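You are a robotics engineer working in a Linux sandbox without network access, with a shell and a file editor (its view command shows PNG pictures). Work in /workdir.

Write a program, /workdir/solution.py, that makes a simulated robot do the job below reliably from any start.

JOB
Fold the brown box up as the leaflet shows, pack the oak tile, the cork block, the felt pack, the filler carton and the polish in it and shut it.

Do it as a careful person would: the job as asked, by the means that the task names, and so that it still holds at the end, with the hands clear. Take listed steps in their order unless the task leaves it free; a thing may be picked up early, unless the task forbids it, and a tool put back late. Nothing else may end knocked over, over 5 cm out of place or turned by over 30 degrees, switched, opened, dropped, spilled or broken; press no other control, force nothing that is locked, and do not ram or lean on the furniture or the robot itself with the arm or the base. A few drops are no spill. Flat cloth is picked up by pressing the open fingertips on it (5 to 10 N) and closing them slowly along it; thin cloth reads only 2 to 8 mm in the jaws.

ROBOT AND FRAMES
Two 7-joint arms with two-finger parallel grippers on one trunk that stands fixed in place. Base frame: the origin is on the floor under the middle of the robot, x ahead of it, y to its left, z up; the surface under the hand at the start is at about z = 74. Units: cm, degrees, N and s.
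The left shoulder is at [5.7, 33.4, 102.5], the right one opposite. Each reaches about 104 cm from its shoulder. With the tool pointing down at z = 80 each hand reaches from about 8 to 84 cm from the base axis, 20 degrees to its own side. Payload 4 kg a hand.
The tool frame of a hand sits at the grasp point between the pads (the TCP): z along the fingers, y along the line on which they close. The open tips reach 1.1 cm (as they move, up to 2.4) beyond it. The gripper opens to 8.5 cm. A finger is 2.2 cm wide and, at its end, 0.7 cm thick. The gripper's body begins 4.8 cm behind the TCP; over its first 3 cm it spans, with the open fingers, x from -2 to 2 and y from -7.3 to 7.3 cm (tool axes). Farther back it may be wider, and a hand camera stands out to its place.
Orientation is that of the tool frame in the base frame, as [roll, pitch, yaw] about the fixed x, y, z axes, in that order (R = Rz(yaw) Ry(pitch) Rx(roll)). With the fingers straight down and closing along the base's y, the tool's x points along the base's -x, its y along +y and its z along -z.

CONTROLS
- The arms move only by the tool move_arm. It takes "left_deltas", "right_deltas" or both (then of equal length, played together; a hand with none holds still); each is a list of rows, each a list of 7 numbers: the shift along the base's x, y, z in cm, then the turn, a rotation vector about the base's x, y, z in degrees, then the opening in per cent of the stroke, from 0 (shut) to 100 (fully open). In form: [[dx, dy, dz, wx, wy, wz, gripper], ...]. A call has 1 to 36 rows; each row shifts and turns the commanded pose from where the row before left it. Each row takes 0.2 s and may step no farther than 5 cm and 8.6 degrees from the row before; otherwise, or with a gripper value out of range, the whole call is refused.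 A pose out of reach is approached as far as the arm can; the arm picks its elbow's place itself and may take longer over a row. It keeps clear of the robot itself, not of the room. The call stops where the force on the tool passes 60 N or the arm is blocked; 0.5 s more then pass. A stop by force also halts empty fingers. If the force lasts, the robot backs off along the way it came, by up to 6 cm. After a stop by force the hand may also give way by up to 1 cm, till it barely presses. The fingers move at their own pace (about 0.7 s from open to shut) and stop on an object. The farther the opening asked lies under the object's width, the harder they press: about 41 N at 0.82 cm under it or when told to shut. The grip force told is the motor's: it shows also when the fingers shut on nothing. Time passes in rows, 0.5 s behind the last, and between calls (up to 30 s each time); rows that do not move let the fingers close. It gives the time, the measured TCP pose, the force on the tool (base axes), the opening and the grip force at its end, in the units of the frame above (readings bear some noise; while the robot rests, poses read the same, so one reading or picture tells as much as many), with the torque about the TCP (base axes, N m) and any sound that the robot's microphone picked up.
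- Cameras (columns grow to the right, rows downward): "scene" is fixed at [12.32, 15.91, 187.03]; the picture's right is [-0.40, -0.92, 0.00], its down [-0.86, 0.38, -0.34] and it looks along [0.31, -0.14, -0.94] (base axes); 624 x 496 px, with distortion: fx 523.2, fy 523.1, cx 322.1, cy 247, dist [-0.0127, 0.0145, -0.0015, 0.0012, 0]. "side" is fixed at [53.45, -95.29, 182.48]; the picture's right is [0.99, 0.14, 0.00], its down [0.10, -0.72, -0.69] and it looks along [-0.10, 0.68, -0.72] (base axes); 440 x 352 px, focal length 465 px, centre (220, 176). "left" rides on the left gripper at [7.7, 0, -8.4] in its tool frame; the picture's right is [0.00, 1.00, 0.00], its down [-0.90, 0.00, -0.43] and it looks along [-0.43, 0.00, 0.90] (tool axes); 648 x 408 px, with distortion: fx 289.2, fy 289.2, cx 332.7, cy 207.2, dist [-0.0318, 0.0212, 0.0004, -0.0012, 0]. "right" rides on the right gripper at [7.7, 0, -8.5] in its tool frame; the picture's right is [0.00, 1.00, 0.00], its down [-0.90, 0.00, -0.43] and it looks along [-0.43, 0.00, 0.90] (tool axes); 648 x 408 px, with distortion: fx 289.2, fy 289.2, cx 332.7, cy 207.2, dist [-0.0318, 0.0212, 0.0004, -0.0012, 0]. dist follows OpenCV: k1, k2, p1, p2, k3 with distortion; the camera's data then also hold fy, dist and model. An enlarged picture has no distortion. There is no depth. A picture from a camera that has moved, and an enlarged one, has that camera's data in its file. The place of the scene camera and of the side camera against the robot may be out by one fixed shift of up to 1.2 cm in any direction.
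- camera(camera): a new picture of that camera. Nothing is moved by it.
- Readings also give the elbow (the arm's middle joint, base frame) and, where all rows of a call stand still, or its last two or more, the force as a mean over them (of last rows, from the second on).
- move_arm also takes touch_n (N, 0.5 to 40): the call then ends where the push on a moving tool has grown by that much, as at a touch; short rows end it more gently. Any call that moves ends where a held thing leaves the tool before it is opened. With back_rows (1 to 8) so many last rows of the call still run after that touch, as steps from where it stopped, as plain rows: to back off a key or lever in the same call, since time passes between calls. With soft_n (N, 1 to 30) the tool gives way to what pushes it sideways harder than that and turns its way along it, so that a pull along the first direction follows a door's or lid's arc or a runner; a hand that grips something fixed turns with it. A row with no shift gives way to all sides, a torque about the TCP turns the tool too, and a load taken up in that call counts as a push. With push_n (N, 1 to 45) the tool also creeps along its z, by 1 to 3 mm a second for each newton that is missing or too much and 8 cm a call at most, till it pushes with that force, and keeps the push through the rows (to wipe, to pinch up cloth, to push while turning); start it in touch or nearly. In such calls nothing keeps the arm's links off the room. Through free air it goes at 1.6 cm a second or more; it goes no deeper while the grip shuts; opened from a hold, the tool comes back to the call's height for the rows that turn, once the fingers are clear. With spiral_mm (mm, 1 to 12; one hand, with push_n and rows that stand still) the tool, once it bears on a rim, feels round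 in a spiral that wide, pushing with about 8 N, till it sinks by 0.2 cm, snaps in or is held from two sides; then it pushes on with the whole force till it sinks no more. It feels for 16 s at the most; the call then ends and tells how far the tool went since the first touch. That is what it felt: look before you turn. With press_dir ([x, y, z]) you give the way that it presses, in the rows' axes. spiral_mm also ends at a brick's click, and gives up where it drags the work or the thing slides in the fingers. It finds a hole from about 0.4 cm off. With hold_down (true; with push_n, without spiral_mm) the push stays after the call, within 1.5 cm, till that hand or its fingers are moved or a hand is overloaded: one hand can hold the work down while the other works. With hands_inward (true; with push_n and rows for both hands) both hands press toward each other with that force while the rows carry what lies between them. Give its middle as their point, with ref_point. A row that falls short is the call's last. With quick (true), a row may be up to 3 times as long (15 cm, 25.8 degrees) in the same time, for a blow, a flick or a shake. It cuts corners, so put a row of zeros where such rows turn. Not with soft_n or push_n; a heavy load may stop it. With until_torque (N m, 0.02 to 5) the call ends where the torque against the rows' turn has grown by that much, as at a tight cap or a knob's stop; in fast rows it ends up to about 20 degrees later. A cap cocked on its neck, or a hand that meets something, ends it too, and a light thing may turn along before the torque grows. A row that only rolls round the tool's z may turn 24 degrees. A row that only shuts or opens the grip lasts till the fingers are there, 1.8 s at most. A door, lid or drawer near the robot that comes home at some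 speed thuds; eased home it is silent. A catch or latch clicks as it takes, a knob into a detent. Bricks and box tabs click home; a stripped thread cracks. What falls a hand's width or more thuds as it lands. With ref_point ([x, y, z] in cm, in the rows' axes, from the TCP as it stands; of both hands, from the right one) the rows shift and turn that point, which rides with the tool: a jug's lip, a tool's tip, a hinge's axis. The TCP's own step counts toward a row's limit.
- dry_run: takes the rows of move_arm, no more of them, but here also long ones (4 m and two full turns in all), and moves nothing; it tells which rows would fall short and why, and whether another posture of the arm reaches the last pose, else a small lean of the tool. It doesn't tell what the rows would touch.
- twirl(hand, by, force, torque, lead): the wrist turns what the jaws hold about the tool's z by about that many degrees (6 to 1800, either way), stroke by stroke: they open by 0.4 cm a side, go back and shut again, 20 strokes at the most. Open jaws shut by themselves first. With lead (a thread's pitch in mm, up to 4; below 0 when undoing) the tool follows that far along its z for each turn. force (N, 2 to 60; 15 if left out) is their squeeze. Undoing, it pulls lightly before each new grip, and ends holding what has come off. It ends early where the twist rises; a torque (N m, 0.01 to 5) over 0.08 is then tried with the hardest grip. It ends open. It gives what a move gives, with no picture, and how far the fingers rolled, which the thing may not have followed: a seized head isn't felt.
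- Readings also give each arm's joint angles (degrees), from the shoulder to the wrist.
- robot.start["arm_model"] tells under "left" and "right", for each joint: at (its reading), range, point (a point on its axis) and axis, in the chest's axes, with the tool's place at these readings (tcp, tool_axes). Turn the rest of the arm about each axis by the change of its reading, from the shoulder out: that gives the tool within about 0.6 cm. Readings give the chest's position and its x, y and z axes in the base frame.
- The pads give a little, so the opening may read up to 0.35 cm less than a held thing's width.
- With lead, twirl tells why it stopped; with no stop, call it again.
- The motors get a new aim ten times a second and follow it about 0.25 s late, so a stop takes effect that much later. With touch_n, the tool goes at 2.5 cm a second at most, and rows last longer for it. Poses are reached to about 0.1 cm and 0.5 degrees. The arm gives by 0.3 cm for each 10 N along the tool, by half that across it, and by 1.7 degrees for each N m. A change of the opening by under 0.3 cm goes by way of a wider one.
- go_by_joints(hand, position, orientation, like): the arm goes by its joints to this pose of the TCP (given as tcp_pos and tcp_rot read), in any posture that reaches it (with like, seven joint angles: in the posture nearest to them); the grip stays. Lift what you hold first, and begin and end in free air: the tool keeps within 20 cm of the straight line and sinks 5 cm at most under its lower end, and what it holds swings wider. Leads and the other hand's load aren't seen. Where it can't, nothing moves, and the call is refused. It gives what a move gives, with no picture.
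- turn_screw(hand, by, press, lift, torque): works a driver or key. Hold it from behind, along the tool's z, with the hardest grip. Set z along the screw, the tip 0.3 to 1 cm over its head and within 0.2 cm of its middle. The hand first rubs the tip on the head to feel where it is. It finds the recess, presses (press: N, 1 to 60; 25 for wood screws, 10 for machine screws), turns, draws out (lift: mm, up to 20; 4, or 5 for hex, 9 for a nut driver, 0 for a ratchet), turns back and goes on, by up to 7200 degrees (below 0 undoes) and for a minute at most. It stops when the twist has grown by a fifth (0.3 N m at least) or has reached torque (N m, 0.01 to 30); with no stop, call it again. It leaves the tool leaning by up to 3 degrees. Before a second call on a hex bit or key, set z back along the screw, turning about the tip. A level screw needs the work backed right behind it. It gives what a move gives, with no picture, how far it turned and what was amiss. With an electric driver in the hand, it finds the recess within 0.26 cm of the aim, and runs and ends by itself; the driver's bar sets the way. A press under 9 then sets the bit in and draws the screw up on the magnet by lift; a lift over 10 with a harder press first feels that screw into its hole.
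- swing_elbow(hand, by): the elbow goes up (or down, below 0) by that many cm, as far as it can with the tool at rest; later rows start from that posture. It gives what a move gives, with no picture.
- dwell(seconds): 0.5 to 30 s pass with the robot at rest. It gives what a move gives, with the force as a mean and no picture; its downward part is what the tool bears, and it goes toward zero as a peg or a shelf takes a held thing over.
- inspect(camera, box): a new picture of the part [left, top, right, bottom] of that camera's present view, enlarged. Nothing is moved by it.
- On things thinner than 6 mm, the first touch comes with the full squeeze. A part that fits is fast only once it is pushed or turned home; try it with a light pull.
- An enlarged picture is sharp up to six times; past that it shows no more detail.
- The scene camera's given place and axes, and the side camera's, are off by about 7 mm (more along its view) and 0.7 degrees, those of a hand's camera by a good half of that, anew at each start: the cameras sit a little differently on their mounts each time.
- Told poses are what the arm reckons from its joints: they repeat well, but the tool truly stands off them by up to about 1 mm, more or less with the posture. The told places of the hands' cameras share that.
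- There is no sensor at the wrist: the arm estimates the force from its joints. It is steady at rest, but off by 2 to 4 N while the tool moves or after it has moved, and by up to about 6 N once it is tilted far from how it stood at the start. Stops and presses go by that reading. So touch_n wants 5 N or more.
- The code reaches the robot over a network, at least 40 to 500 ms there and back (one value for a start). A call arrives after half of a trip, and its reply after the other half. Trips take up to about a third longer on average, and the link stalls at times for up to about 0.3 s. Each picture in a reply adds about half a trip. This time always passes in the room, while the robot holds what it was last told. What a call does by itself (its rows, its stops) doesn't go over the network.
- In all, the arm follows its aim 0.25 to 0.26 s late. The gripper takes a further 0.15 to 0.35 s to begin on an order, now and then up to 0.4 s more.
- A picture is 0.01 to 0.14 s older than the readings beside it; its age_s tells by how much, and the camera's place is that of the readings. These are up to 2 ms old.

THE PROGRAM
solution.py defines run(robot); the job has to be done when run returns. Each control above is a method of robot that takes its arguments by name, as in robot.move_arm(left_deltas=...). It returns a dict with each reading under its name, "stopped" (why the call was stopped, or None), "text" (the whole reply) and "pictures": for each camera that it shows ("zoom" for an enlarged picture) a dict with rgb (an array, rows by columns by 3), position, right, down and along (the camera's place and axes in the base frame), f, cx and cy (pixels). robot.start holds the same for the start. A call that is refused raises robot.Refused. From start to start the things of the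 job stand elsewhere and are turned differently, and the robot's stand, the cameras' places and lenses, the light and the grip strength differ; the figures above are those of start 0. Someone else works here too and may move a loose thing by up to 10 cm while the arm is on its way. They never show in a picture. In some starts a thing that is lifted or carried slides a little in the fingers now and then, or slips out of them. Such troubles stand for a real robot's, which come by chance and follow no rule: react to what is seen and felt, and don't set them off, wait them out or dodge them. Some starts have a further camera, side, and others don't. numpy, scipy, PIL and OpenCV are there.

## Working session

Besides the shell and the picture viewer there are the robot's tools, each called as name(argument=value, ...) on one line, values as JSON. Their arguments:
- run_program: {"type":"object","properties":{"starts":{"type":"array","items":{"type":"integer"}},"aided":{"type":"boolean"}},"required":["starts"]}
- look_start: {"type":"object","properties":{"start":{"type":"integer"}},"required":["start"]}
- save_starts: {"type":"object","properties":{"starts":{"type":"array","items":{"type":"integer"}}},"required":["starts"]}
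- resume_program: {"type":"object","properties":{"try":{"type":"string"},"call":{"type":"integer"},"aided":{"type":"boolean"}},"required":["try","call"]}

Start 0 reads:
time_s: 0.0
left_tcp_pos: [54.29, 31.43, 99.03]
left_tcp_rot: [-180.0, 0.1, -179.9]
left_wrist_force: [0.0, 0.0, 0.0]
left_torque: [0.0, 0.0, 0.0]
left_width: 8.52
left_gripper_force: 0.0
left_joint angles: [-35.1, 45.5, -73.8, 81.3, 43.5, 84.7, 142.6]
left_elbow: [29.6, 50.8, 132.41]
right_tcp_pos: [41.47, -20.03, 107.45]
right_tcp_rot: [180.0, 0.1, 179.9]
right_wrist_force: [0.0, 0.0, 0.0]
right_torque: [0.0, 0.0, 0.0]
right_width: 8.52
right_gripper_force: 0.1
right_joint angles: [-30.3, 22.1, -71.4, 89.5, 21.1, 83.5, 137.7]
right_elbow: [18.7, -41.49, 141.7]
chest position: [-0.0, 0.01, 102.46]
chest axes: [[1.0, 0.0004, 0.0], [-0.0004, 1.0, 0.0], [0.0, 0.0, 1.0]]
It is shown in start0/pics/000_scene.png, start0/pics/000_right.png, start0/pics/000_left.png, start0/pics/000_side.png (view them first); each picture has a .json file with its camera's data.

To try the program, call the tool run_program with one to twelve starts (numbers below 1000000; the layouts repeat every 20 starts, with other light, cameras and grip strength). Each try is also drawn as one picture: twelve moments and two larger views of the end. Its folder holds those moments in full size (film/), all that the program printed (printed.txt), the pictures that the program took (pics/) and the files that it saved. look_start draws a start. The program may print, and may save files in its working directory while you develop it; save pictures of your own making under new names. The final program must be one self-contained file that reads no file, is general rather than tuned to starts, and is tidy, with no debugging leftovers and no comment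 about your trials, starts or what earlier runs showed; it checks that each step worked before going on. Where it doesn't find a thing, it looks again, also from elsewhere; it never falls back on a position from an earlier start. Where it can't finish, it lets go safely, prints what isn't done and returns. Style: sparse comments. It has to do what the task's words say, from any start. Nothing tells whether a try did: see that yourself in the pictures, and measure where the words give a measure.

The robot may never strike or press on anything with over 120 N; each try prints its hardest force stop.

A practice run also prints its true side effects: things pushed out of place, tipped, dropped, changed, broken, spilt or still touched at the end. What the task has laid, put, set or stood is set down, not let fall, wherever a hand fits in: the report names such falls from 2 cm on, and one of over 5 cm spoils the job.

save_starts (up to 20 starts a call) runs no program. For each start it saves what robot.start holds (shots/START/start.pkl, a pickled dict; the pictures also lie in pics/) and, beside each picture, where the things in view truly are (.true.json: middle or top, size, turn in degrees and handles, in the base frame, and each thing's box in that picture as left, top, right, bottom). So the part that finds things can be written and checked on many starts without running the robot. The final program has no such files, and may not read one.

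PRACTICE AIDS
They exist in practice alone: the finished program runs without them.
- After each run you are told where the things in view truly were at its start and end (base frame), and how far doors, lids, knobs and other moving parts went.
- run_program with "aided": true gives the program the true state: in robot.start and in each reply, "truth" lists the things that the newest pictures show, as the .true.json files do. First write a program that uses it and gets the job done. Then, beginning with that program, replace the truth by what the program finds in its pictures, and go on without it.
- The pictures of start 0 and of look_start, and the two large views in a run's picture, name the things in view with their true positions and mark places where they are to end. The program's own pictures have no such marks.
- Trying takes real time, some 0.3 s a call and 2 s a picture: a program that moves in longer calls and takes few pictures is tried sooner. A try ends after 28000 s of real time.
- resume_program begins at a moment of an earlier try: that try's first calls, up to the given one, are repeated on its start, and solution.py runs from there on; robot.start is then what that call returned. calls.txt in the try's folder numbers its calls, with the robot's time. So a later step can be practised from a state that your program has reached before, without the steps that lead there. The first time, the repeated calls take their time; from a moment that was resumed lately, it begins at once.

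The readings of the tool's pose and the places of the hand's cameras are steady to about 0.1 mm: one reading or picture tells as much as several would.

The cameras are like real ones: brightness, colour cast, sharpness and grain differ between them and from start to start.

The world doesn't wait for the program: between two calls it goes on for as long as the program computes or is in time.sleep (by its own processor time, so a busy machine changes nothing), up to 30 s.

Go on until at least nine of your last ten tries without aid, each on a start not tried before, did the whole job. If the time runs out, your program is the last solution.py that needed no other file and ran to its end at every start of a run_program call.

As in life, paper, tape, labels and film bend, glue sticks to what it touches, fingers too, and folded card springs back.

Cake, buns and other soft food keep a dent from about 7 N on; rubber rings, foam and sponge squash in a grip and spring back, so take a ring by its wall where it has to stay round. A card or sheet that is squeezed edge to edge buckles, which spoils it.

```bash
cd /workdir; ls -laR . | head -50; cat start0/pics/*.json; nproc; free -g
```

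```text
.:
total 16
drwxr-xr-x  4 agent agent 4096 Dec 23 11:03 .
drwxr-xr-x 22 root  root  4096 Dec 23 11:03 ..
drwxr-xr-x  2 agent agent 4096 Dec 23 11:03 pics
drwxr-xr-x  3 agent agent 4096 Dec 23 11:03 start0

./pics:
total 8
drwxr-xr-x 2 agent agent 4096 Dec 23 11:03 .
drwxr-xr-x 4 agent agent 4096 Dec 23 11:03 ..

./start0:
total 12
drwxr-xr-x 3 agent agent 4096 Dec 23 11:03 .
drwxr-xr-x 4 agent agent 4096 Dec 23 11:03 ..
drwxr-xr-x 2 agent agent 4096 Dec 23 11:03 pics

./start0/pics:
total 1528
drwxr-xr-x 2 agent agent   4096 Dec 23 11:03 .
drwxr-xr-x 3 agent agent   4096 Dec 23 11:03 ..
-rw-r--r-- 1 agent agent    271 Jan  1  1970 000_left.json
-rw-r--r-- 1 agent agent 353067 Jan  1  1970 000_left.png
-rw-r--r-- 1 agent agent    272 Jan  1  1970 000_right.json
-rw-r--r-- 1 agent agent 412384 Jan  1  1970 000_right.png
-rw-r--r-- 1 agent agent    273 Jan  1  1970 000_scene.json
-rw-r--r-- 1 agent agent 476984 Jan  1  1970 000_scene.png
-rw-r--r-- 1 agent agent    195 Jan  1  1970 000_side.json
-rw-r--r-- 1 agent agent 290504 Jan  1  1970 000_side.png
{"position": [46.52, 31.44, 107.47], "right": [-0.0021, 1.0, 0.001], "down": [0.9026, 0.0015, 0.4305], "along": [0.4305, 0.0018, -0.9026], "f": 289.2, "cx": 332.7, "cy": 207.2, "fy": 289.2, "dist": [-0.0318, 0.0212, 0.0004, -0.0012, 0], "model": "radial", "age_s": 0.041}{"position": [33.82, -20.0, 115.96], "right": [0.0012, 1.0, 0.0012], "down": [0.9021, -0.0015, 0.4314], "along": [0.4314, 0.0006, -0.9021], "f": 289.2, "cx": 332.7, "cy": 207.2, "fy": 289.2, "dist": [-0.0318, 0.0212, 0.0004, -0.0012, 0], "model": "radial", "age_s": 0.031}{"position": [12.32, 15.91, 187.03], "right": [-0.4017, -0.9158, 0.0], "down": [-0.8605, 0.3775, -0.342], "along": [0.3132, -0.1374, -0.9397], "f": 523.2, "cx": 322.1, "cy": 247.0, "fy":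 523.1, "dist": [-0.0127, 0.0145, -0.0015, 0.0012, 0], "model": "radial", "age_s": 0.1}{"position": [53.45, -95.29, 182.48], "right": [0.9898, 0.1425, 0.0], "down": [0.103, -0.7152, -0.6913], "along": [-0.0985, 0.6842, -0.7226], "f": 465.2, "cx": 220.0, "cy": 176.0, "age_s": 0.108}2
               total        used        free      shared  buff/cache   available
Mem:               3           0           3           0           0           3
Swap:              0           0           0
```

View /workdir/start0/pics/000_scene.png

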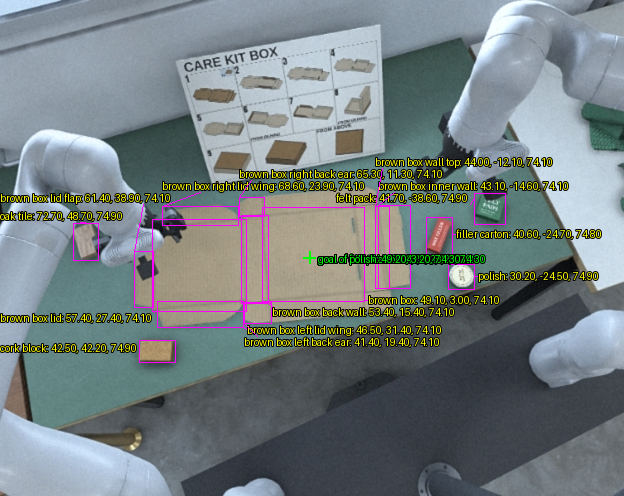

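View /workdir/start0/pics/000_right.png

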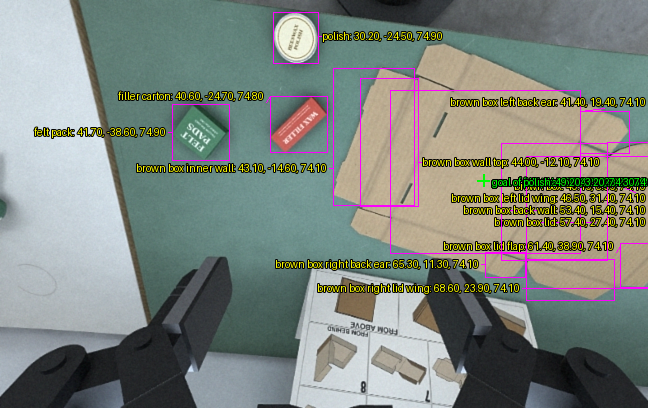

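View /workdir/start0/pics/000_left.png

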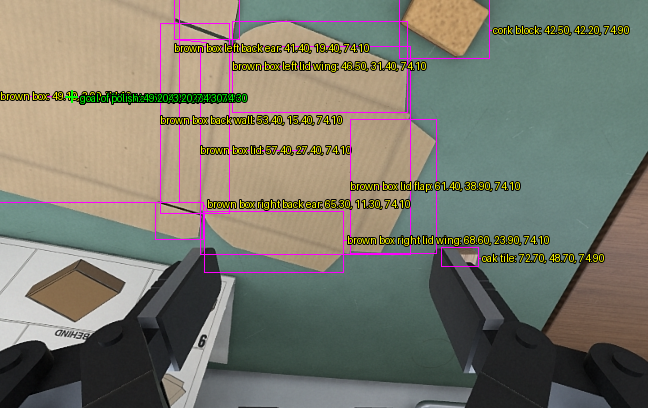

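View /workdir/start0/pics/000_side.png

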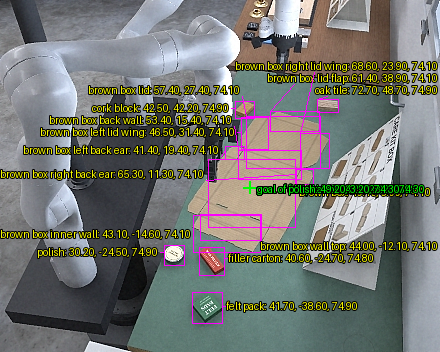

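save_starts(starts=[0,1,2,3,4,5,6,7,8,9,10,11,12,13,14,15,16,17,18,19])

```text
shots/0: start.pkl, pics/000_scene.true.json, pics/000_right.true.json, pics/000_left.true.json, pics/000_side.true.json
shots/1: start.pkl, pics/000_scene.true.json, pics/000_right.true.json, pics/000_left.true.json, pics/000_side.true.json
shots/2: start.pkl, pics/000_scene.true.json, pics/000_right.true.json, pics/000_left.true.json, pics/000_side.true.json
shots/3: start.pkl, pics/000_scene.true.json, pics/000_right.true.json, pics/000_left.true.json, pics/000_side.true.json
shots/4: start.pkl, pics/000_scene.true.json, pics/000_right.true.json, pics/000_left.true.json, pics/000_side.true.json
shots/5: start.pkl, pics/000_scene.true.json, pics/000_right.true.json, pics/000_left.true.json, pics/000_side.true.json
shots/6: start.pkl, pics/000_scene.true.json, pics/000_right.true.json, pics/000_left.true.json, pics/000_side.true.json
shots/7: start.pkl, pics/000_scene.true.json, pics/000_right.true.json, pics/000_left.true.json, pics/000_side.true.json
shots/8: start.pkl, pics/000_scene.true.json, pics/000_right.true.json, pics/000_left.true.json, pics/000_side.true.json
shots/9: start.pkl, pics/000_scene.true.json, pics/000_right.true.json, pics/000_left.true.json, pics/000_side.true.json
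shots/10: start.pkl, pics/000_scene.true.json, pics/000_right.true.json, pics/000_left.true.json, pics/000_side.true.json
shots/11: start.pkl, pics/000_scene.true.json, pics/000_right.true.json, pics/000_left.true.json, pics/000_side.true.json
shots/12: start.pkl, pics/000_scene.true.json, pics/000_right.true.json, pics/000_left.true.json, pics/000_side.true.json
shots/13: start.pkl, pics/000_scene.true.json, pics/000_right.true.json, pics/000_left.true.json, pics/000_side.true.json
shots/14: start.pkl, pics/000_scene.true.json, pics/000_right.true.json, pics/000_left.true.json, pics/000_side.true.json
shots/15: start.pkl, pics/000_scene.true.json, pics/000_right.true.json, pics/000_left.true.json, pics/000_side.true.json
shots/16: start.pkl, pics/000_scene.true.json, pics/000_right.true.json, pics/000_left.true.json, pics/000_side.true.json
shots/17: start.pkl, pics/000_scene.true.json, pics/000_right.true.json, pics/000_left.true.json, pics/000_side.true.json
shots/18: start.pkl, pics/000_scene.true.json, pics/000_right.true.json, pics/000_left.true.json, pics/000_side.true.json
shots/19: start.pkl, pics/000_scene.true.json, pics/000_right.true.json, pics/000_left.true.json, pics/000_side.true.json
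```

```bash
cd /workdir; ls shots shots/0 shots/0/pics; cat shots/0/pics/*scene.true.json; python3 -c "
import pickle
d=pickle.load(open('shots/0/start.pkl','rb'))
for k,v in d.items():
    if k!='pictures': print(k,v)
"; python3 -V; pip list 2>/dev/null
```

```text
shots:
0
1
10
11
12
13
14
15
16
17
18
19
2
3
4
5
6
7
8
9

shots/0:
pics
start.pkl

shots/0/pics:
000_left.json
000_left.png
000_left.true.json
000_right.json
000_right.png
000_right.true.json
000_scene.json
000_scene.png
000_scene.true.json
000_side.json
000_side.png
000_side.true.json
{"time_s": 0.0, "things": [{"name": "brown box", "centre": [49.1, 3.0, 74.1], "size": [20.3, 21.3, 0.3], "yaw": -19.0, "tilt": 0, "foot_top_z": [74.0, 74.3], "box": [262, 207, 364, 301]}, {"name": "oak tile", "centre": [72.7, 48.7, 74.9], "size": [4.4, 7.5, 1.8], "yaw": 90.0, "tilt": 0, "foot_top_z": [74.0, 75.8], "box": [73, 223, 98, 260]}, {"name": "brown box inside", "top": [49.2, 3.2, 74.3], "size": [17.6, 17.6], "yaw": -19.0}, {"name": "cork block", "centre": [42.5, 42.2, 74.9], "size": [6.8, 4.2, 1.9], "yaw": 64.0, "tilt": 0, "foot_top_z": [74.0, 75.9], "box": [139, 340, 175, 362]}, {"name": "felt pack", "centre": [41.7, -38.6, 74.9], "size": [5.4, 5.4, 1.8], "yaw": -134.0, "tilt": 0, "foot_top_z": [74.0, 75.8], "box": [474, 193, 505, 224]}, {"name": "filler carton", "centre": [40.6, -24.7, 74.8], "size": [8.0, 3.0, 1.7], "yaw": -48.0, "tilt": 0, "foot_top_z": [74.0, 75.7], "box": [426, 217, 452, 254]}, {"name": "polish", "centre": [30.2, -24.5, 74.9], "size": [5.4, 5.4, 1.9], "yaw": 159.0, "tilt": 0, "foot_top_z": [74.0, 75.9], "box": [448, 264, 474, 289]}, {"name": "brown box lid", "centre": [57.4, 27.4, 74.1], "moves": "turns", "axis": [0.95, -0.32, 0.0], "pivot": [54.2, 17.7, 74.1], "now": 0.0, "shut_open": [90.0, 0.0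], "box": [152, 219, 246, 311]}, {"name": "brown box left lid wing", "centre": [46.5, 31.4, 74.1], "handles": [[45.6, 32.9, 74.1]], "moves": "turns", "axis": [0.32, 0.95, 0.0], "pivot": [48.3, 30.5, 74.1], "now": 0.0, "shut_open": [90.0, 0.0], "box": [157, 301, 243, 327]}, {"name": "brown box lid flap", "centre": [61.4, 38.9, 74.1], "handles": [[61.8, 40.1, 74.1]], "moves": "turns", "axis": [0.95, -0.32, 0.0], "pivot": [60.7, 36.9, 74.1], "now": 0.0, "shut_open": [90.0, 0.0], "box": [134, 251, 153, 307]}, {"name": "brown box back wall", "centre": [53.4, 15.4, 74.1], "moves": "turns", "axis": [0.95, -0.32, 0.0], "pivot": [52.6, 13.1, 74.1], "now": -0.0, "shut_open": [90.0, 0.0], "box": [241, 215, 268, 303]}, {"name": "brown box right lid wing", "centre": [68.6, 23.9, 74.1], "handles": [[70.2, 24.5, 74.1]], "moves": "turns", "axis": [-0.32, -0.95, 0.0], "pivot": [66.6, 24.2, 74.1], "now": 0.0, "shut_open": [90.0, 0.0], "box": [162, 206, 238, 225]}, {"name": "brown box left back ear", "centre": [41.4, 19.4, 74.1], "handles": [[43.0, 21.1, 74.1]], "moves": "turns", "axis": [0.95, -0.32, 0.0], "pivot": [40.5, 16.9, 74.1], "now": 0.0, "shut_open": [90.0, 0.0], "box": [244, 302, 271, 323]}, {"name": "brown box inner wall", "centre": [43.1, -14.6, 74.1], "handles": [[42.6, -16.2, 74.1]], "moves": "turns", "axis": [-0.95, 0.32, 0.0], "pivot": [43.9, -12.4, 74.1], "now": 0.0, "shut_open": [90.0, 0.0], "box": [378, 205, 410, 288]}, {"name": "brown box right back ear", "centre": [65.3, 11.3, 74.1], "handles": [[65.5, 13.4, 74.1]], "moves": "turns", "axis": [0.95, -0.32, 0.0], "pivot": [64.5, 8.7, 74.1], "now": 0.0, "shut_open": [90.0, 0.0], "box": [239, 197, 264, 216]}, {"name": "brown box wall top", "centre": [44.0, -12.1, 74.1], "moves": "turns", "axis": [-0.95, 0.32, 0.0], "pivot":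 [44.1, -11.7, 74.1], "now": 0.0, "shut_open": [90.0, 0.0], "box": [375, 206, 389, 288]}]}stopped None
text time_s: 0.0
left_tcp_pos: [54.29, 31.43, 99.03]
left_tcp_rot: [-180.0, 0.1, -179.9]
left_wrist_force: [0.0, 0.0, 0.0]
left_torque: [0.0, 0.0, 0.0]
left_width: 8.52
left_gripper_force: 0.0
left_joint angles: [-35.1, 45.5, -73.8, 81.3, 43.5, 84.7, 142.6]
left_elbow: [29.6, 50.8, 132.41]
right_tcp_pos: [41.47, -20.03, 107.45]
right_tcp_rot: [180.0, 0.1, 179.9]
right_wrist_force: [0.0, 0.0, 0.0]
right_torque: [0.0, 0.0, 0.0]
right_width: 8.52
right_gripper_force: 0.1
right_joint angles: [-30.3, 22.1, -71.4, 89.5, 21.1, 83.5, 137.7]
right_elbow: [18.7, -41.49, 141.7]
chest position: [-0.0, 0.01, 102.46]
chest axes: [[1.0, 0.0004, 0.0], [-0.0004, 1.0, 0.0], [0.0, 0.0, 1.0]]
time_s 0.0
left_tcp_pos [54.29, 31.43, 99.03]
left_tcp_rot [-180.0, 0.1, -179.9]
left_wrist_force [0.0, 0.0, 0.0]
left_torque [0.0, 0.0, 0.0]
left_width 8.52
left_gripper_force 0.0
left_joint angles [-35.1, 45.5, -73.8, 81.3, 43.5, 84.7, 142.6]
left_elbow [29.6, 50.8, 132.41]
right_tcp_pos [41.47, -20.03, 107.45]
right_tcp_rot [180.0, 0.1, 179.9]
right_wrist_force [0.0, 0.0, 0.0]
right_torque [0.0, 0.0, 0.0]
right_width 8.52
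right_gripper_force 0.1
right_joint angles [-30.3, 22.1, -71.4, 89.5, 21.1, 83.5, 137.7]
right_elbow [18.7, -41.49, 141.7]
chest position [-0.0, 0.01, 102.46]
chest axes [[1.0, 0.0004, 0.0], [-0.0004, 1.0, 0.0], [0.0, 0.0, 1.0]]
arm_model {'left': {'at': [-35.07, 45.5, -73.75, 81.31, 43.47, 84.68, 142.61], 'range': [[-175.0, 175.0], [-126.0, 126.0], [-175.0, 175.0], [2.0, 145.0], [-175.0, 175.0], [-117.0, 117.0], [-175.0, 175.0]], 'point': [[6.0, 33.0, -12.84], [5.69, 33.44, 0.0], [17.61, 42.58, 14.75], [29.64, 50.81, 29.93], [45.9, 37.84, 28.46], [54.28, 31.44, 27.49], [54.3, 31.42, 10.75]], 'axis': [[0.0, 0.0, -1.0], [-0.5746, 0.8185, 0.0], [0.5838, 0.4098, 0.7009], [0.3899, 0.6156, -0.6848], [0.7922, -0.6034, -0.0914], [0.606, 0.7955, 0.0005], [0.0013, -0.0004, -1.0]], 'slides': [False, False, False, False, False, False, False], 'tcp': [54.31, 31.41, -3.46], 'tool_axes': [[-1.0, -0.0016, -0.0013], [-0.0016, 1.0, -0.0004], [0.0013, -0.0004, -1.0]]}, 'right': {'at': [-30.27, 22.1, -71.42, 89.52, 21.12, 83.48, 137.65], 'range': [[-175.0, 175.0], [-126.0, 126.0], [-175.0, 175.0], [2.0, 145.0], [-175.0, 175.0], [-117.0, 117.0], [-175.0, 175.0]], 'point': [[6.0, -33.0, -12.84], [5.73, -33.46, 0.0], [12.24, -38.0, 19.49], [18.7, -41.53, 39.21], [33.64, -27.15, 37.11], [41.42, -20.06, 35.92], [41.45, -20.05, 19.17]], 'axis': [[0.0, 0.0, 1.0], [0.504, 0.8637, 0.0], [-0.3249, 0.1896, -0.9266], [-0.598, 0.7178, 0.3565], [-0.7354, -0.6683, 0.112], [-0.6727, 0.74, -0.0016], [-0.0023, 0.0002, 1.0]], 'slides': [False, False, False, False, False, False, False], 'tcp': [41.48, -20.05, 4.97], 'tool_axes': [[-1.0, 0.0013, -0.0023], [0.0013, 1.0, -0.0002], [0.0023, -0.0002, -1.0]]}}
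Python 3.13.15
```

```bash
cd /workdir; mkdir -p my; python3 -c "
import json,glob
from PIL import Image
for s in range(20):
    t={}
    for f in glob.glob(f'shots/{s}/pics/*.true.json'):
        for th in json.load(open(f))['things']: t[th['name']]=th
    print(s, len(t), 'side' if glob.glob(f'shots/{s}/pics/*side.png') else '')
    for n,th in t.items():
        if 'moves' not in th: print('   ',n,th.get('centre',th.get('top')),th['size'],th['yaw'])
for k in range(4):
    im=Image.new('RGB',(624*3,496*2))
    for i in range(6):
        s=k*6+i
        if s<20: im.paste(Image.open(f'shots/{s}/pics/000_scene.png'),(624*(i%3),496*(i//3)))
    im.save(f'my/scenes{k}.png')
"; python3 -c "import mujoco" ; python3 -c "import matplotlib"; python3 -c "import cv2,scipy,numpy;print(cv2.__version__,scipy.__version__,numpy.__version__)"; which gcc g++ cc
```

```text
0 16 side
    brown box [49.1, 3.0, 74.1] [20.3, 21.3, 0.3] -19.0
    oak tile [72.7, 48.7, 74.9] [4.4, 7.5, 1.8] 90.0
    brown box inside [49.2, 3.2, 74.3] [17.6, 17.6] -19.0
    cork block [42.5, 42.2, 74.9] [6.8, 4.2, 1.9] 64.0
    felt pack [41.7, -38.6, 74.9] [5.4, 5.4, 1.8] -134.0
    filler carton [40.6, -24.7, 74.8] [8.0, 3.0, 1.7] -48.0
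    polish [30.2, -24.5, 74.9] [5.4, 5.4, 1.9] 159.0
1 16 side
    brown box [55.3, -22.0, 74.1] [20.3, 21.3, 0.3] -7.0
    oak tile [73.5, 34.9, 74.9] [4.4, 7.5, 1.8] 96.0
    brown box inside [55.4, -21.8, 74.3] [17.6, 17.6] -7.0
    cork block [58.6, 29.9, 74.9] [6.8, 4.2, 1.9] -173.0
    felt pack [56.9, -53.2, 74.9] [5.4, 5.4, 1.8] -126.0
    filler carton [65.6, -56.8, 74.8] [8.0, 3.0, 1.7] 85.0
    polish [44.9, -49.2, 74.9] [5.4, 5.4, 1.9] -78.0
2 16 side
    brown box [47.2, -24.2, 74.1] [20.3, 21.3, 0.3] -13.0
    oak tile [43.1, 25.7, 74.9] [4.4, 7.5, 1.8] 97.0
    brown box inside [47.2, -24.0, 74.3] [17.6, 17.6] -13.0
    cork block [51.6, 34.6, 74.9] [6.8, 4.2, 1.9] -77.0
    felt pack [44.3, -56.7, 74.9] [5.4, 5.4, 1.8] -112.0
    filler carton [55.6, -54.3, 74.8] [8.0, 3.0, 1.7] -169.0
    polish [31.0, -56.1, 74.9] [5.4, 5.4, 1.9] 108.0
3 16 side
    brown box [47.6, -5.7, 74.1] [20.3, 21.3, 0.3] -17.0
    oak tile [75.3, 39.3, 74.9] [4.4, 7.5, 1.8] 30.0
    brown box inside [47.7, -5.6, 74.3] [17.6, 17.6] -17.0
    cork block [42.1, 40.5, 74.9] [6.8, 4.2, 1.9] 159.0
    felt pack [36.0, -44.4, 74.9] [5.4, 5.4, 1.8] 15.0
    filler carton [54.7, -41.6, 74.8] [8.0, 3.0, 1.7] -138.0
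    polish [34.1, -32.1, 74.9] [5.4, 5.4, 1.9] -92.0
4 16 side
    brown box [55.8, -6.0, 74.1] [20.3, 21.3, 0.3] -26.0
    oak tile [43.6, 18.3, 74.9] [4.4, 7.5, 1.8] 84.0
    brown box inside [55.9, -5.9, 74.3] [17.6, 17.6] -26.0
    cork block [53.4, 37.4, 74.9] [6.8, 4.2, 1.9] 115.0
    felt pack [45.6, -49.2, 74.9] [5.4, 5.4, 1.8] -32.0
    filler carton [54.7, -48.2, 74.8] [8.0, 3.0, 1.7] -94.0
    polish [43.9, -38.6, 74.9] [5.4, 5.4, 1.9] 126.0
5 16 side
    brown box [40.1, -16.7, 74.1] [20.3, 21.3, 0.3] -19.0
    oak tile [71.5, 20.8, 74.9] [4.4, 7.5, 1.8] 163.0
    brown box inside [40.2, -16.5, 74.3] [17.6, 17.6] -19.0
    cork block [42.8, 38.4, 74.9] [6.8, 4.2, 1.9] 48.0
    felt pack [43.6, -49.9, 74.9] [5.4, 5.4, 1.8] 147.0
    filler carton [53.1, -53.1, 74.8] [8.0, 3.0, 1.7] 173.0
    polish [27.5, -43.5, 74.9] [5.4, 5.4, 1.9] -50.0
6 16 side
    brown box [56.0, 3.6, 74.1] [20.3, 21.3, 0.3] -7.0
    oak tile [70.5, 50.8, 74.9] [4.4, 7.5, 1.8] 162.0
    brown box inside [56.0, 3.8, 74.3] [17.6, 17.6] -7.0
    cork block [50.4, 53.1, 74.9] [6.8, 4.2, 1.9] 1.0
    felt pack [41.2, -23.9, 74.9] [5.4, 5.4, 1.8] -175.0
    filler carton [61.7, -33.3, 74.8] [8.0, 3.0, 1.7] -79.0
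    polish [43.1, -35.5, 74.9] [5.4, 5.4, 1.9] -130.0
7 16 side
    brown box [42.2, 1.1, 74.1] [20.3, 21.3, 0.3] 11.0
    oak tile [40.7, 58.7, 74.9] [4.4, 7.5, 1.8] -40.0
    brown box inside [42.1, 1.2, 74.3] [17.6, 17.6] 11.0
    cork block [36.5, 48.4, 74.9] [6.8, 4.2, 1.9] -25.0
    felt pack [36.0, -34.7, 74.9] [5.4, 5.4, 1.8] 145.0
    filler carton [50.4, -32.5, 74.8] [8.0, 3.0, 1.7] 16.0
    polish [26.5, -22.9, 74.9] [5.4, 5.4, 1.9] 68.0
8 16 side
    brown box [48.7, -6.7, 74.1] [20.3, 21.3, 0.3] -21.0
    oak tile [40.8, 34.7, 74.9] [4.4, 7.5, 1.8] -125.0
    brown box inside [48.8, -6.5, 74.3] [17.6, 17.6] -21.0
    cork block [61.7, 44.0, 74.9] [6.8, 4.2, 1.9] 39.0
    felt pack [48.3, -37.4, 74.9] [5.4, 5.4, 1.8] 89.0
    filler carton [60.5, -35.5, 74.8] [8.0, 3.0, 1.7] 6.0
    polish [56.9, -48.4, 74.9] [5.4, 5.4, 1.9] 11.0
9 16 side
    brown box [50.8, -6.3, 74.1] [20.3, 21.3, 0.3] -15.0
    oak tile [49.2, 44.8, 74.9] [4.4, 7.5, 1.8] 105.0
    brown box inside [50.8, -6.2, 74.3] [17.6, 17.6] -15.0
    cork block [58.3, 55.1, 74.9] [6.8, 4.2, 1.9] -29.0
    felt pack [67.5, -40.9, 74.9] [5.4, 5.4, 1.8] -120.0
    filler carton [63.6, -29.2, 74.8] [8.0, 3.0, 1.7] -16.0
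    polish [42.4, -35.0, 74.9] [5.4, 5.4, 1.9] 153.0
10 16 side
    brown box [62.4, -5.6, 74.1] [20.3, 21.3, 0.3] -16.0
    oak tile [71.0, 39.7, 74.9] [4.4, 7.5, 1.8] 44.0
    brown box inside [62.5, -5.5, 74.3] [17.6, 17.6] -16.0
    cork block [57.6, 42.8, 74.9] [6.8, 4.2, 1.9] -31.0
    felt pack [62.8, -36.8, 74.9] [5.4, 5.4, 1.8] 60.0
    filler carton [73.9, -32.9, 74.8] [8.0, 3.0, 1.7] -37.0
    polish [53.1, -33.4, 74.9] [5.4, 5.4, 1.9] -148.0
11 16 side
    brown box [47.3, -21.2, 74.1] [20.3, 21.3, 0.3] -8.0
    oak tile [50.3, 31.3, 74.9] [4.4, 7.5, 1.8] -173.0
    brown box inside [47.3, -21.0, 74.3] [17.6, 17.6] -8.0
    cork block [40.2, 22.6, 74.9] [6.8, 4.2, 1.9] 80.0
    felt pack [41.7, -47.0, 74.9] [5.4, 5.4, 1.8] -8.0
    filler carton [48.3, -59.8, 74.8] [8.0, 3.0, 1.7] -14.0
    polish [32.1, -49.6, 74.9] [5.4, 5.4, 1.9] 131.0
12 16 side
    brown box [58.3, -2.5, 74.1] [20.3, 21.3, 0.3] 11.0
    oak tile [51.6, 47.2, 74.9] [4.4, 7.5, 1.8] -148.0
    brown box inside [58.2, -2.4, 74.3] [17.6, 17.6] 11.0
    cork block [73.5, 51.9, 74.9] [6.8, 4.2, 1.9] -67.0
    felt pack [65.2, -31.8, 74.9] [5.4, 5.4, 1.8] 161.0
    filler carton [54.5, -37.1, 74.8] [8.0, 3.0, 1.7] -63.0
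    polish [44.8, -30.9, 74.9] [5.4, 5.4, 1.9] -5.0
13 16 side
    brown box [56.8, -22.0, 74.1] [20.3, 21.3, 0.3] -23.0
    oak tile [78.6, 30.9, 74.9] [4.4, 7.5, 1.8] -145.0
    brown box inside [56.9, -21.8, 74.3] [17.6, 17.6] -23.0
    cork block [50.7, 23.3, 74.9] [6.8, 4.2, 1.9] -89.0
    felt pack [53.0, -52.0, 74.9] [5.4, 5.4, 1.8] 128.0
    filler carton [77.1, -52.7, 74.8] [8.0, 3.0, 1.7] -96.0
    polish [42.9, -43.3, 74.9] [5.4, 5.4, 1.9] -112.0
14 16 side
    brown box [48.5, -9.9, 74.1] [20.3, 21.3, 0.3] 16.0
    oak tile [58.6, 31.9, 74.9] [4.4, 7.5, 1.8] -96.0
    brown box inside [48.5, -9.7, 74.3] [17.6, 17.6] 16.0
    cork block [68.1, 46.8, 74.9] [6.8, 4.2, 1.9] -129.0
    felt pack [37.5, -38.5, 74.9] [5.4, 5.4, 1.8] 123.0
    filler carton [51.2, -45.3, 74.8] [8.0, 3.0, 1.7] 49.0
    polish [31.9, -28.2, 74.9] [5.4, 5.4, 1.9] -105.0
15 16 side
    brown box [60.5, 4.5, 74.1] [20.3, 21.3, 0.3] -15.0
    oak tile [86.0, 46.8, 74.9] [4.4, 7.5, 1.8] 46.0
    brown box inside [60.5, 4.7, 74.3] [17.6, 17.6] -15.0
    cork block [59.5, 51.7, 74.9] [6.8, 4.2, 1.9] -89.0
    felt pack [54.6, -23.2, 74.9] [5.4, 5.4, 1.8] 157.0
    filler carton [76.9, -36.0, 74.8] [8.0, 3.0, 1.7] 171.0
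    polish [52.5, -37.7, 74.9] [5.4, 5.4, 1.9] 100.0
16 16 side
    brown box [53.4, -2.4, 74.1] [20.3, 21.3, 0.3] -5.0
    oak tile [73.3, 39.2, 74.9] [4.4, 7.5, 1.8] -7.0
    brown box inside [53.4, -2.3, 74.3] [17.6, 17.6] -5.0
    cork block [47.5, 43.9, 74.9] [6.8, 4.2, 1.9] 37.0
    felt pack [62.5, -35.9, 74.9] [5.4, 5.4, 1.8] 33.0
    filler carton [45.6, -31.6, 74.8] [8.0, 3.0, 1.7] -125.0
    polish [51.7, -44.0, 74.9] [5.4, 5.4, 1.9] 120.0
17 16 side
    brown box [51.1, -6.7, 74.1] [20.3, 21.3, 0.3] 9.0
    oak tile [48.5, 41.3, 74.9] [4.4, 7.5, 1.8] 115.0
    brown box inside [51.1, -6.6, 74.3] [17.6, 17.6] 9.0
    cork block [60.9, 37.2, 74.9] [6.8, 4.2, 1.9] -79.0
    felt pack [53.4, -41.5, 74.9] [5.4, 5.4, 1.8] 166.0
    filler carton [40.4, -53.6, 74.8] [8.0, 3.0, 1.7] -27.0
    polish [34.0, -31.1, 74.9] [5.4, 5.4, 1.9] -18.0
18 16 side
    brown box [50.8, -4.1, 74.1] [20.3, 21.3, 0.3] -24.0
    oak tile [68.5, 42.4, 74.9] [4.4, 7.5, 1.8] 149.0
    brown box inside [50.8, -4.0, 74.3] [17.6, 17.6] -24.0
    cork block [43.5, 34.0, 74.9] [6.8, 4.2, 1.9] -166.0
    felt pack [51.0, -31.4, 74.9] [5.4, 5.4, 1.8] 17.0
    filler carton [58.5, -52.2, 74.8] [8.0, 3.0, 1.7] -74.0
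    polish [41.4, -30.8, 74.9] [5.4, 5.4, 1.9] -164.0
19 16 side
    brown box [44.4, -8.1, 74.1] [20.3, 21.3, 0.3] -8.0
    oak tile [54.0, 41.9, 74.9] [4.4, 7.5, 1.8] -46.0
    brown box inside [44.4, -7.9, 74.3] [17.6, 17.6] -8.0
    cork block [43.0, 44.5, 74.9] [6.8, 4.2, 1.9] -150.0
    felt pack [53.0, -39.2, 74.9] [5.4, 5.4, 1.8] -134.0
    filler carton [43.8, -43.1, 74.8] [8.0, 3.0, 1.7] 90.0
    polish [35.4, -35.6, 74.9] [5.4, 5.4, 1.9] -123.0
4.12.0 1.16.1 2.3.5Traceback (most recent call last):
  File "<string>", line 1, in <module>
    import matplotlib
ModuleNotFoundError: No module named 'matplotlib'
which: no gcc in (/usr/local/sbin:/usr/local/bin:/usr/sbin:/usr/bin:/sbin:/bin)
which: no g++ in (/usr/local/sbin:/usr/local/bin:/usr/sbin:/usr/bin:/sbin:/bin)
which: no cc in (/usr/local/sbin:/usr/local/bin:/usr/sbin:/usr/bin:/sbin:/bin)
```

View /workdir/my/scenes0.png

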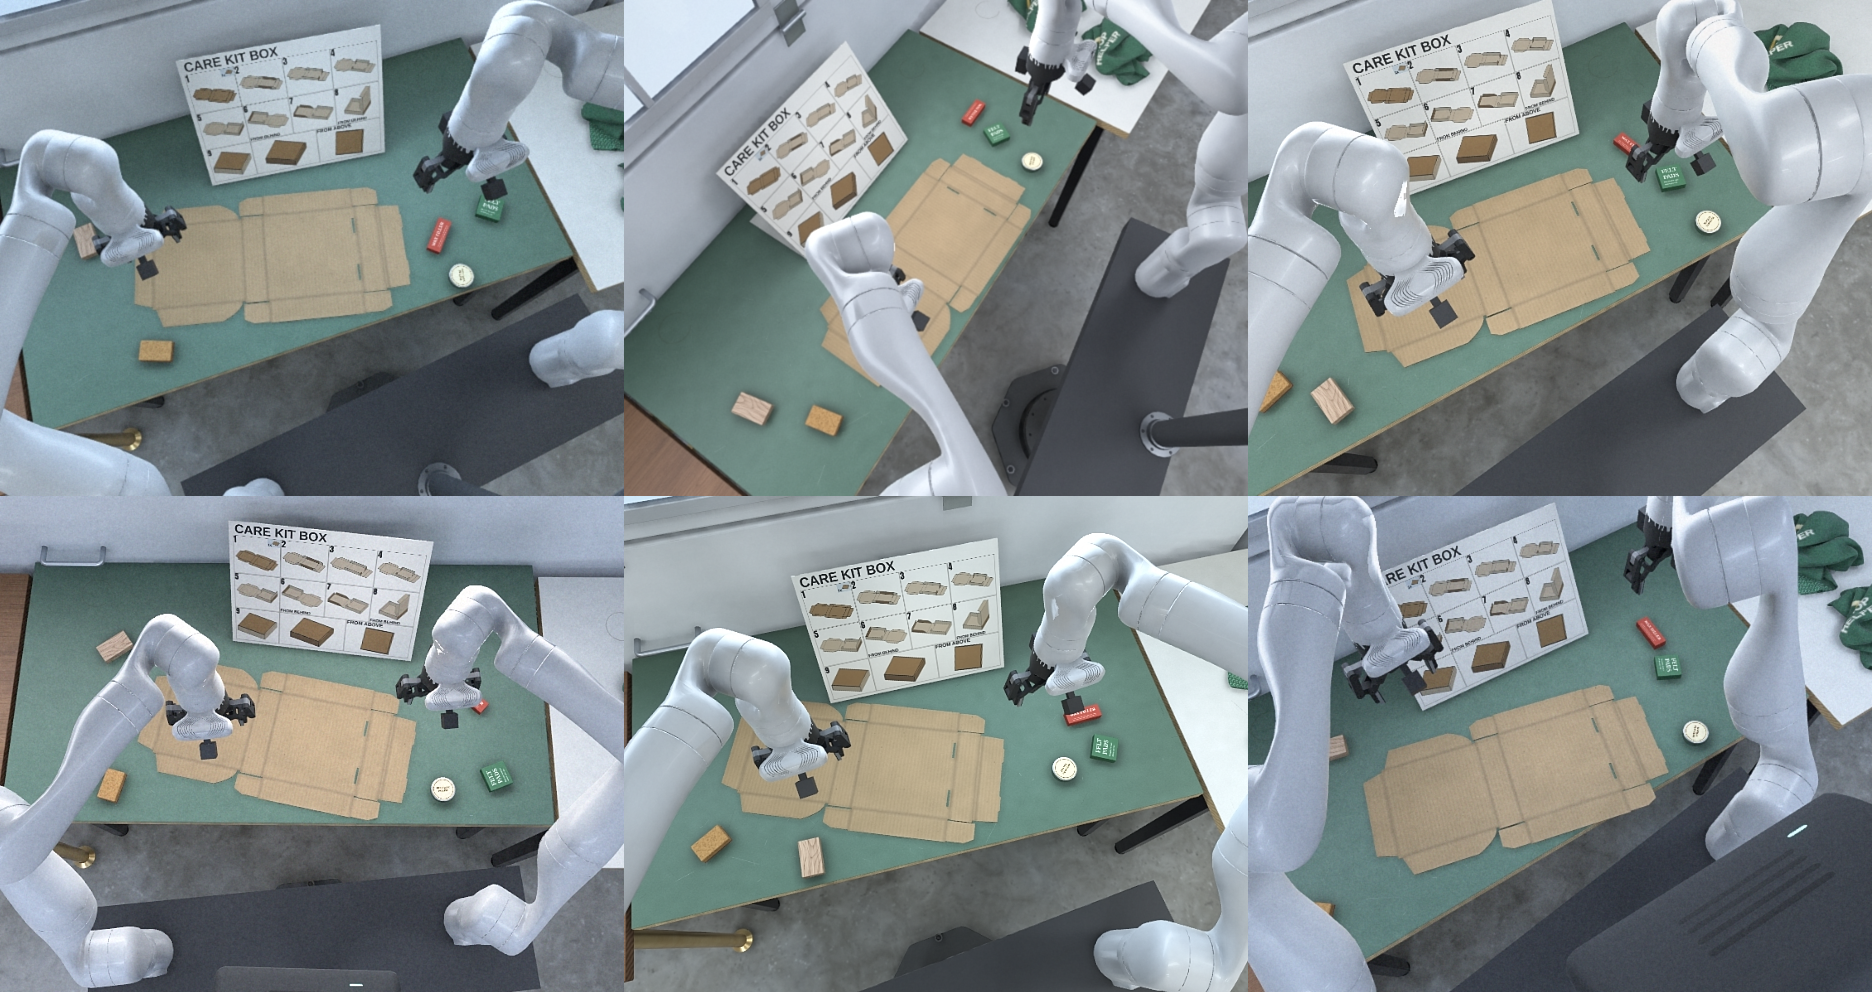

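```bash
cd /workdir; cat > solution.py <<'EOF'
import numpy as np, pickle
from PIL import Image
def run(robot):
    for i,b in enumerate([[170,20,390,190],[180,55,290,145],[275,40,385,130],[195,110,305,195],[285,90,395,180],[185,68,240,113],[230,55,285,100],[280,50,335,95],[325,40,380,85],[195,105,250,150],[240,95,295,140],[285,88,340,133],[330,80,385,125]]):
        r=robot.inspect(camera='scene',box=b)
        print(r['pictures']['zoom']['rgb'].shape)
    r=robot.move_arm(left_deltas=[[0,3,2,0,0,0,100]]*10)
    print(r['text'])
    print(r.keys(), r['pictures'].keys())
    for b in [[120,140,430,380],[230,170,430,340],[120,180,290,340]]:
        r=robot.inspect(camera='scene',box=b)
    for t in r['truth']: print(t)
EOF
```

```text
(no output)
```

run_program(starts=[0], aided=true)

```text
start 0: the program ran to its end; ended at 5 s after 17 calls; force stops 0; side effects: none; picture: runs/002_start0/film.png
truly, at the start (base frame, cm): brown box middle [49.1, 3.0, 74.1], turned -19.0 degrees; oak tile middle [72.7, 48.7, 74.9], turned 90.0 degrees; brown box inside top [49.2, 3.2, 74.3], turned -19.0 degrees; cork block middle [42.5, 42.2, 74.9], turned 64.0 degrees; felt pack middle [41.7, -38.6, 74.9], turned -134.0 degrees; filler carton middle [40.6, -24.7, 74.8], turned -48.0 degrees; polish middle [30.2, -24.5, 74.9], turned 159.0 degrees; brown box lid middle [57.4, 27.4, 74.1], turned to 0.0 degrees (shut 90.0, open 0.0); brown box left lid wing middle [46.5, 31.4, 74.1], turned to 0.0 degrees (shut 90.0, open 0.0); brown box lid flap middle [61.4, 38.9, 74.1], turned to 0.0 degrees (shut 90.0, open 0.0); brown box back wall middle [53.4, 15.4, 74.1], turned to -0.0 degrees (shut 90.0, open 0.0); brown box right lid wing middle [68.6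, 23.9, 74.1], turned to 0.0 degrees (shut 90.0, open 0.0); brown box left back ear middle [41.4, 19.4, 74.1], turned to 0.0 degrees (shut 90.0, open 0.0); brown box inner wall middle [43.1, -14.6, 74.1], turned to 0.0 degrees (shut 90.0, open 0.0); brown box right back ear middle [65.3, 11.3, 74.1], turned to 0.0 degrees (shut 90.0, open 0.0); brown box wall top middle [44.0, -12.1, 74.1], turned to 0.0 degrees (shut 90.0, open 0.0)
truly, at the end (base frame, cm): brown box middle [49.1, 3.0, 74.1], turned -19.0 degrees; oak tile middle [72.7, 48.7, 74.9], turned 90.0 degrees; brown box inside top [49.2, 3.2, 74.3], turned -19.0 degrees; cork block middle [42.5, 42.2, 74.9], turned 64.0 degrees; felt pack middle [41.7, -38.6, 74.9], turned -134.0 degrees; filler carton middle [40.6, -24.7, 74.8], turned -48.0 degrees; polish middle [30.2, -24.5, 74.9], turned 159.0 degrees; brown box inner wall middle [43.1, -14.6, 74.1], turned to 0.0 degrees (shut 90.0, open 0.0); brown box wall top middle [44.0, -12.1, 74.1], turned to 0.0 degrees (shut 90.0, open 0.0); brown box front wall middle [44.9, -9.4, 74.1], turned to -0.0 degrees (shut 90.0, open 0.0); brown box right front ear middle [56.8, -13.6, 74.1], turned to -0.0 degrees (shut 90.0, open 0.0); brown box left front ear middle [32.9, -5.5, 74.1], turned to -0.0 degrees (shut 90.0, open 0.0); brown box right side middle [61.1, -1.1, 74.1], turned to 0.0 degrees (shut 90.0, open 0.0); brown box left side middle [37.2, 7.1, 74.1], turned to 0.0 degrees (shut 90.0, open 0.0); brown box lid flap middle [61.4, 38.9, 74.1], turned to 0.0 degrees (shut 90.0, open 0.0)
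truly, parts that move: brown box lid turns from 90 (shut) to 0 (open) degrees: 0 at the start, 0 to 0 on the way, 0 at the end; brown box left lid wing turns from 90 (shut) to 0 (open) degrees: 0 at the start, 0 to 0 on the way, 0 at the end; brown box lid flap turns from 90 (shut) to 0 (open) degrees: 0 at the start, 0 to 0 on the way, 0 at the end; brown box back wall turns from 90 (shut) to 0 (open) degrees: -0 at the start, -0 to -0 on the way, -0 at the end; brown box right lid wing turns from 90 (shut) to 0 (open) degrees: 0 at the start, 0 to 0 on the way, 0 at the end; brown box left back ear turns from 90 (shut) to 0 (open) degrees: 0 at the start, 0 to 0 on the way, 0 at the end; brown box inner wall turns from 90 (shut) to 0 (open) degrees: 0 at the start, 0 to 0 on the way, 0 at the end; brown box right back ear turns from 90 (shut) to 0 (open) degrees: 0 at the start, 0 to 0 on the way, 0 at the end
f", 'chest position', 'chest axes', 'truth', 'pictures']) dict_keys([])
{'name': 'brown box', 'centre': [49.1, 3.0, 74.1], 'size': [20.3, 21.3, 0.3], 'yaw': -19.0, 'tilt': 0, 'foot_top_z': [74.0, 74.3]}
{'name': 'oak tile', 'centre': [72.7, 48.7, 74.9], 'size': [4.4, 7.5, 1.8], 'yaw': 90.0, 'tilt': 0, 'foot_top_z': [74.0, 75.8]}
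{'name': 'brown box inside', 'top': [49.2, 3.2, 74.3], 'size': [17.6, 17.6], 'yaw': -19.0}
{'name': 'cork block', 'centre': [42.5, 42.2, 74.9], 'size': [6.8, 4.2, 1.9], 'yaw': 64.0, 'tilt': 0, 'foot_top_z': [74.0, 75.9]}
{'name': 'felt pack', 'centre': [41.7, -38.6, 74.9], 'size': [5.4, 5.4, 1.8], 'yaw': -134.0, 'tilt': 0, 'foot_top_z': [74.0, 75.8]}
{'name': 'filler carton', 'centre': [40.6, -24.7, 74.8], 'size': [8.0, 3.0, 1.7], 'yaw': -48.0, 'tilt': 0, 'foot_top_z': [74.0, 75.7]}
{'name': 'polish', 'centre': [30.2, -24.5, 74.9], 'size': [5.4, 5.4, 1.9], 'yaw': 159.0, 'tilt': 0, 'foot_top_z': [74.0, 75.9]}
{'name': 'brown box inner wall', 'centre': [43.1, -14.6, 74.1], 'handles': [[42.6, -16.2, 74.1]], 'moves': 'turns', 'axis': [-0.95, 0.32, 0.0], 'pivot': [43.9, -12.4, 74.1], 'now': 0.0, 'shut_open': [90.0, 0.0]}
{'name': 'brown box wall top', 'centre': [44.0, -12.1, 74.1], 'moves': 'turns', 'axis': [-0.95, 0.32, 0.0], 'pivot': [44.1, -11.7, 74.1], 'now': 0.0, 'shut_open': [90.0, 0.0]}
{'name': 'brown box front wall', 'centre': [44.9, -9.4, 74.1], 'moves': 'turns', 'axis': [-0.95, 0.32, 0.0], 'pivot': [45.7, -7.1, 74.1], 'now': -0.0, 'shut_open': [90.0, 0.0]}
{'name': 'brown box right front ear', 'centre': [56.8, -13.6, 74.1], 'handles': [[55.6, -15.6, 74.1]], 'moves': 'turns', 'axis': [-0.95, 0.32, 0.0], 'pivot': [57.8, -10.9, 74.1], 'now': -0.0, 'shut_open': [90.0, 0.0]}
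{'name': 'brown box left front ear', 'centre': [32.9, -5.5, 74.1], 'handles': [[33.1, -7.9, 74.1]], 'moves': 'turns', 'axis': [-0.95, 0.32, 0.0], 'pivot': [33.8, -2.7, 74.1], 'now': -0.0, 'shut_open': [90.0, 0.0]}
{'name': 'brown box right side', 'centre': [61.1, -1.1, 74.1], 'moves': 'turns', 'axis': [-0.32, -0.95, 0.0], 'pivot': [58.7, -0.3, 74.1], 'now': 0.0, 'shut_open': [90.0, 0.0]}
{'name': 'brown box left side', 'centre': [37.2, 7.1, 74.1], 'moves': 'turns', 'axis': [0.32, 0.95, 0.0], 'pivot': [39.5, 6.3, 74.1], 'now': 0.0, 'shut_open': [90.0, 0.0]}
{'name': 'brown box lid flap', 'centre': [61.4, 38.9, 74.1], 'handles': [[61.8, 40.1, 74.1]], 'moves': 'turns', 'axis': [0.95, -0.32, 0.0], 'pivot': [60.7, 36.9, 74.1], 'now': 0.0, 'shut_open': [90.0, 0.0]}
```

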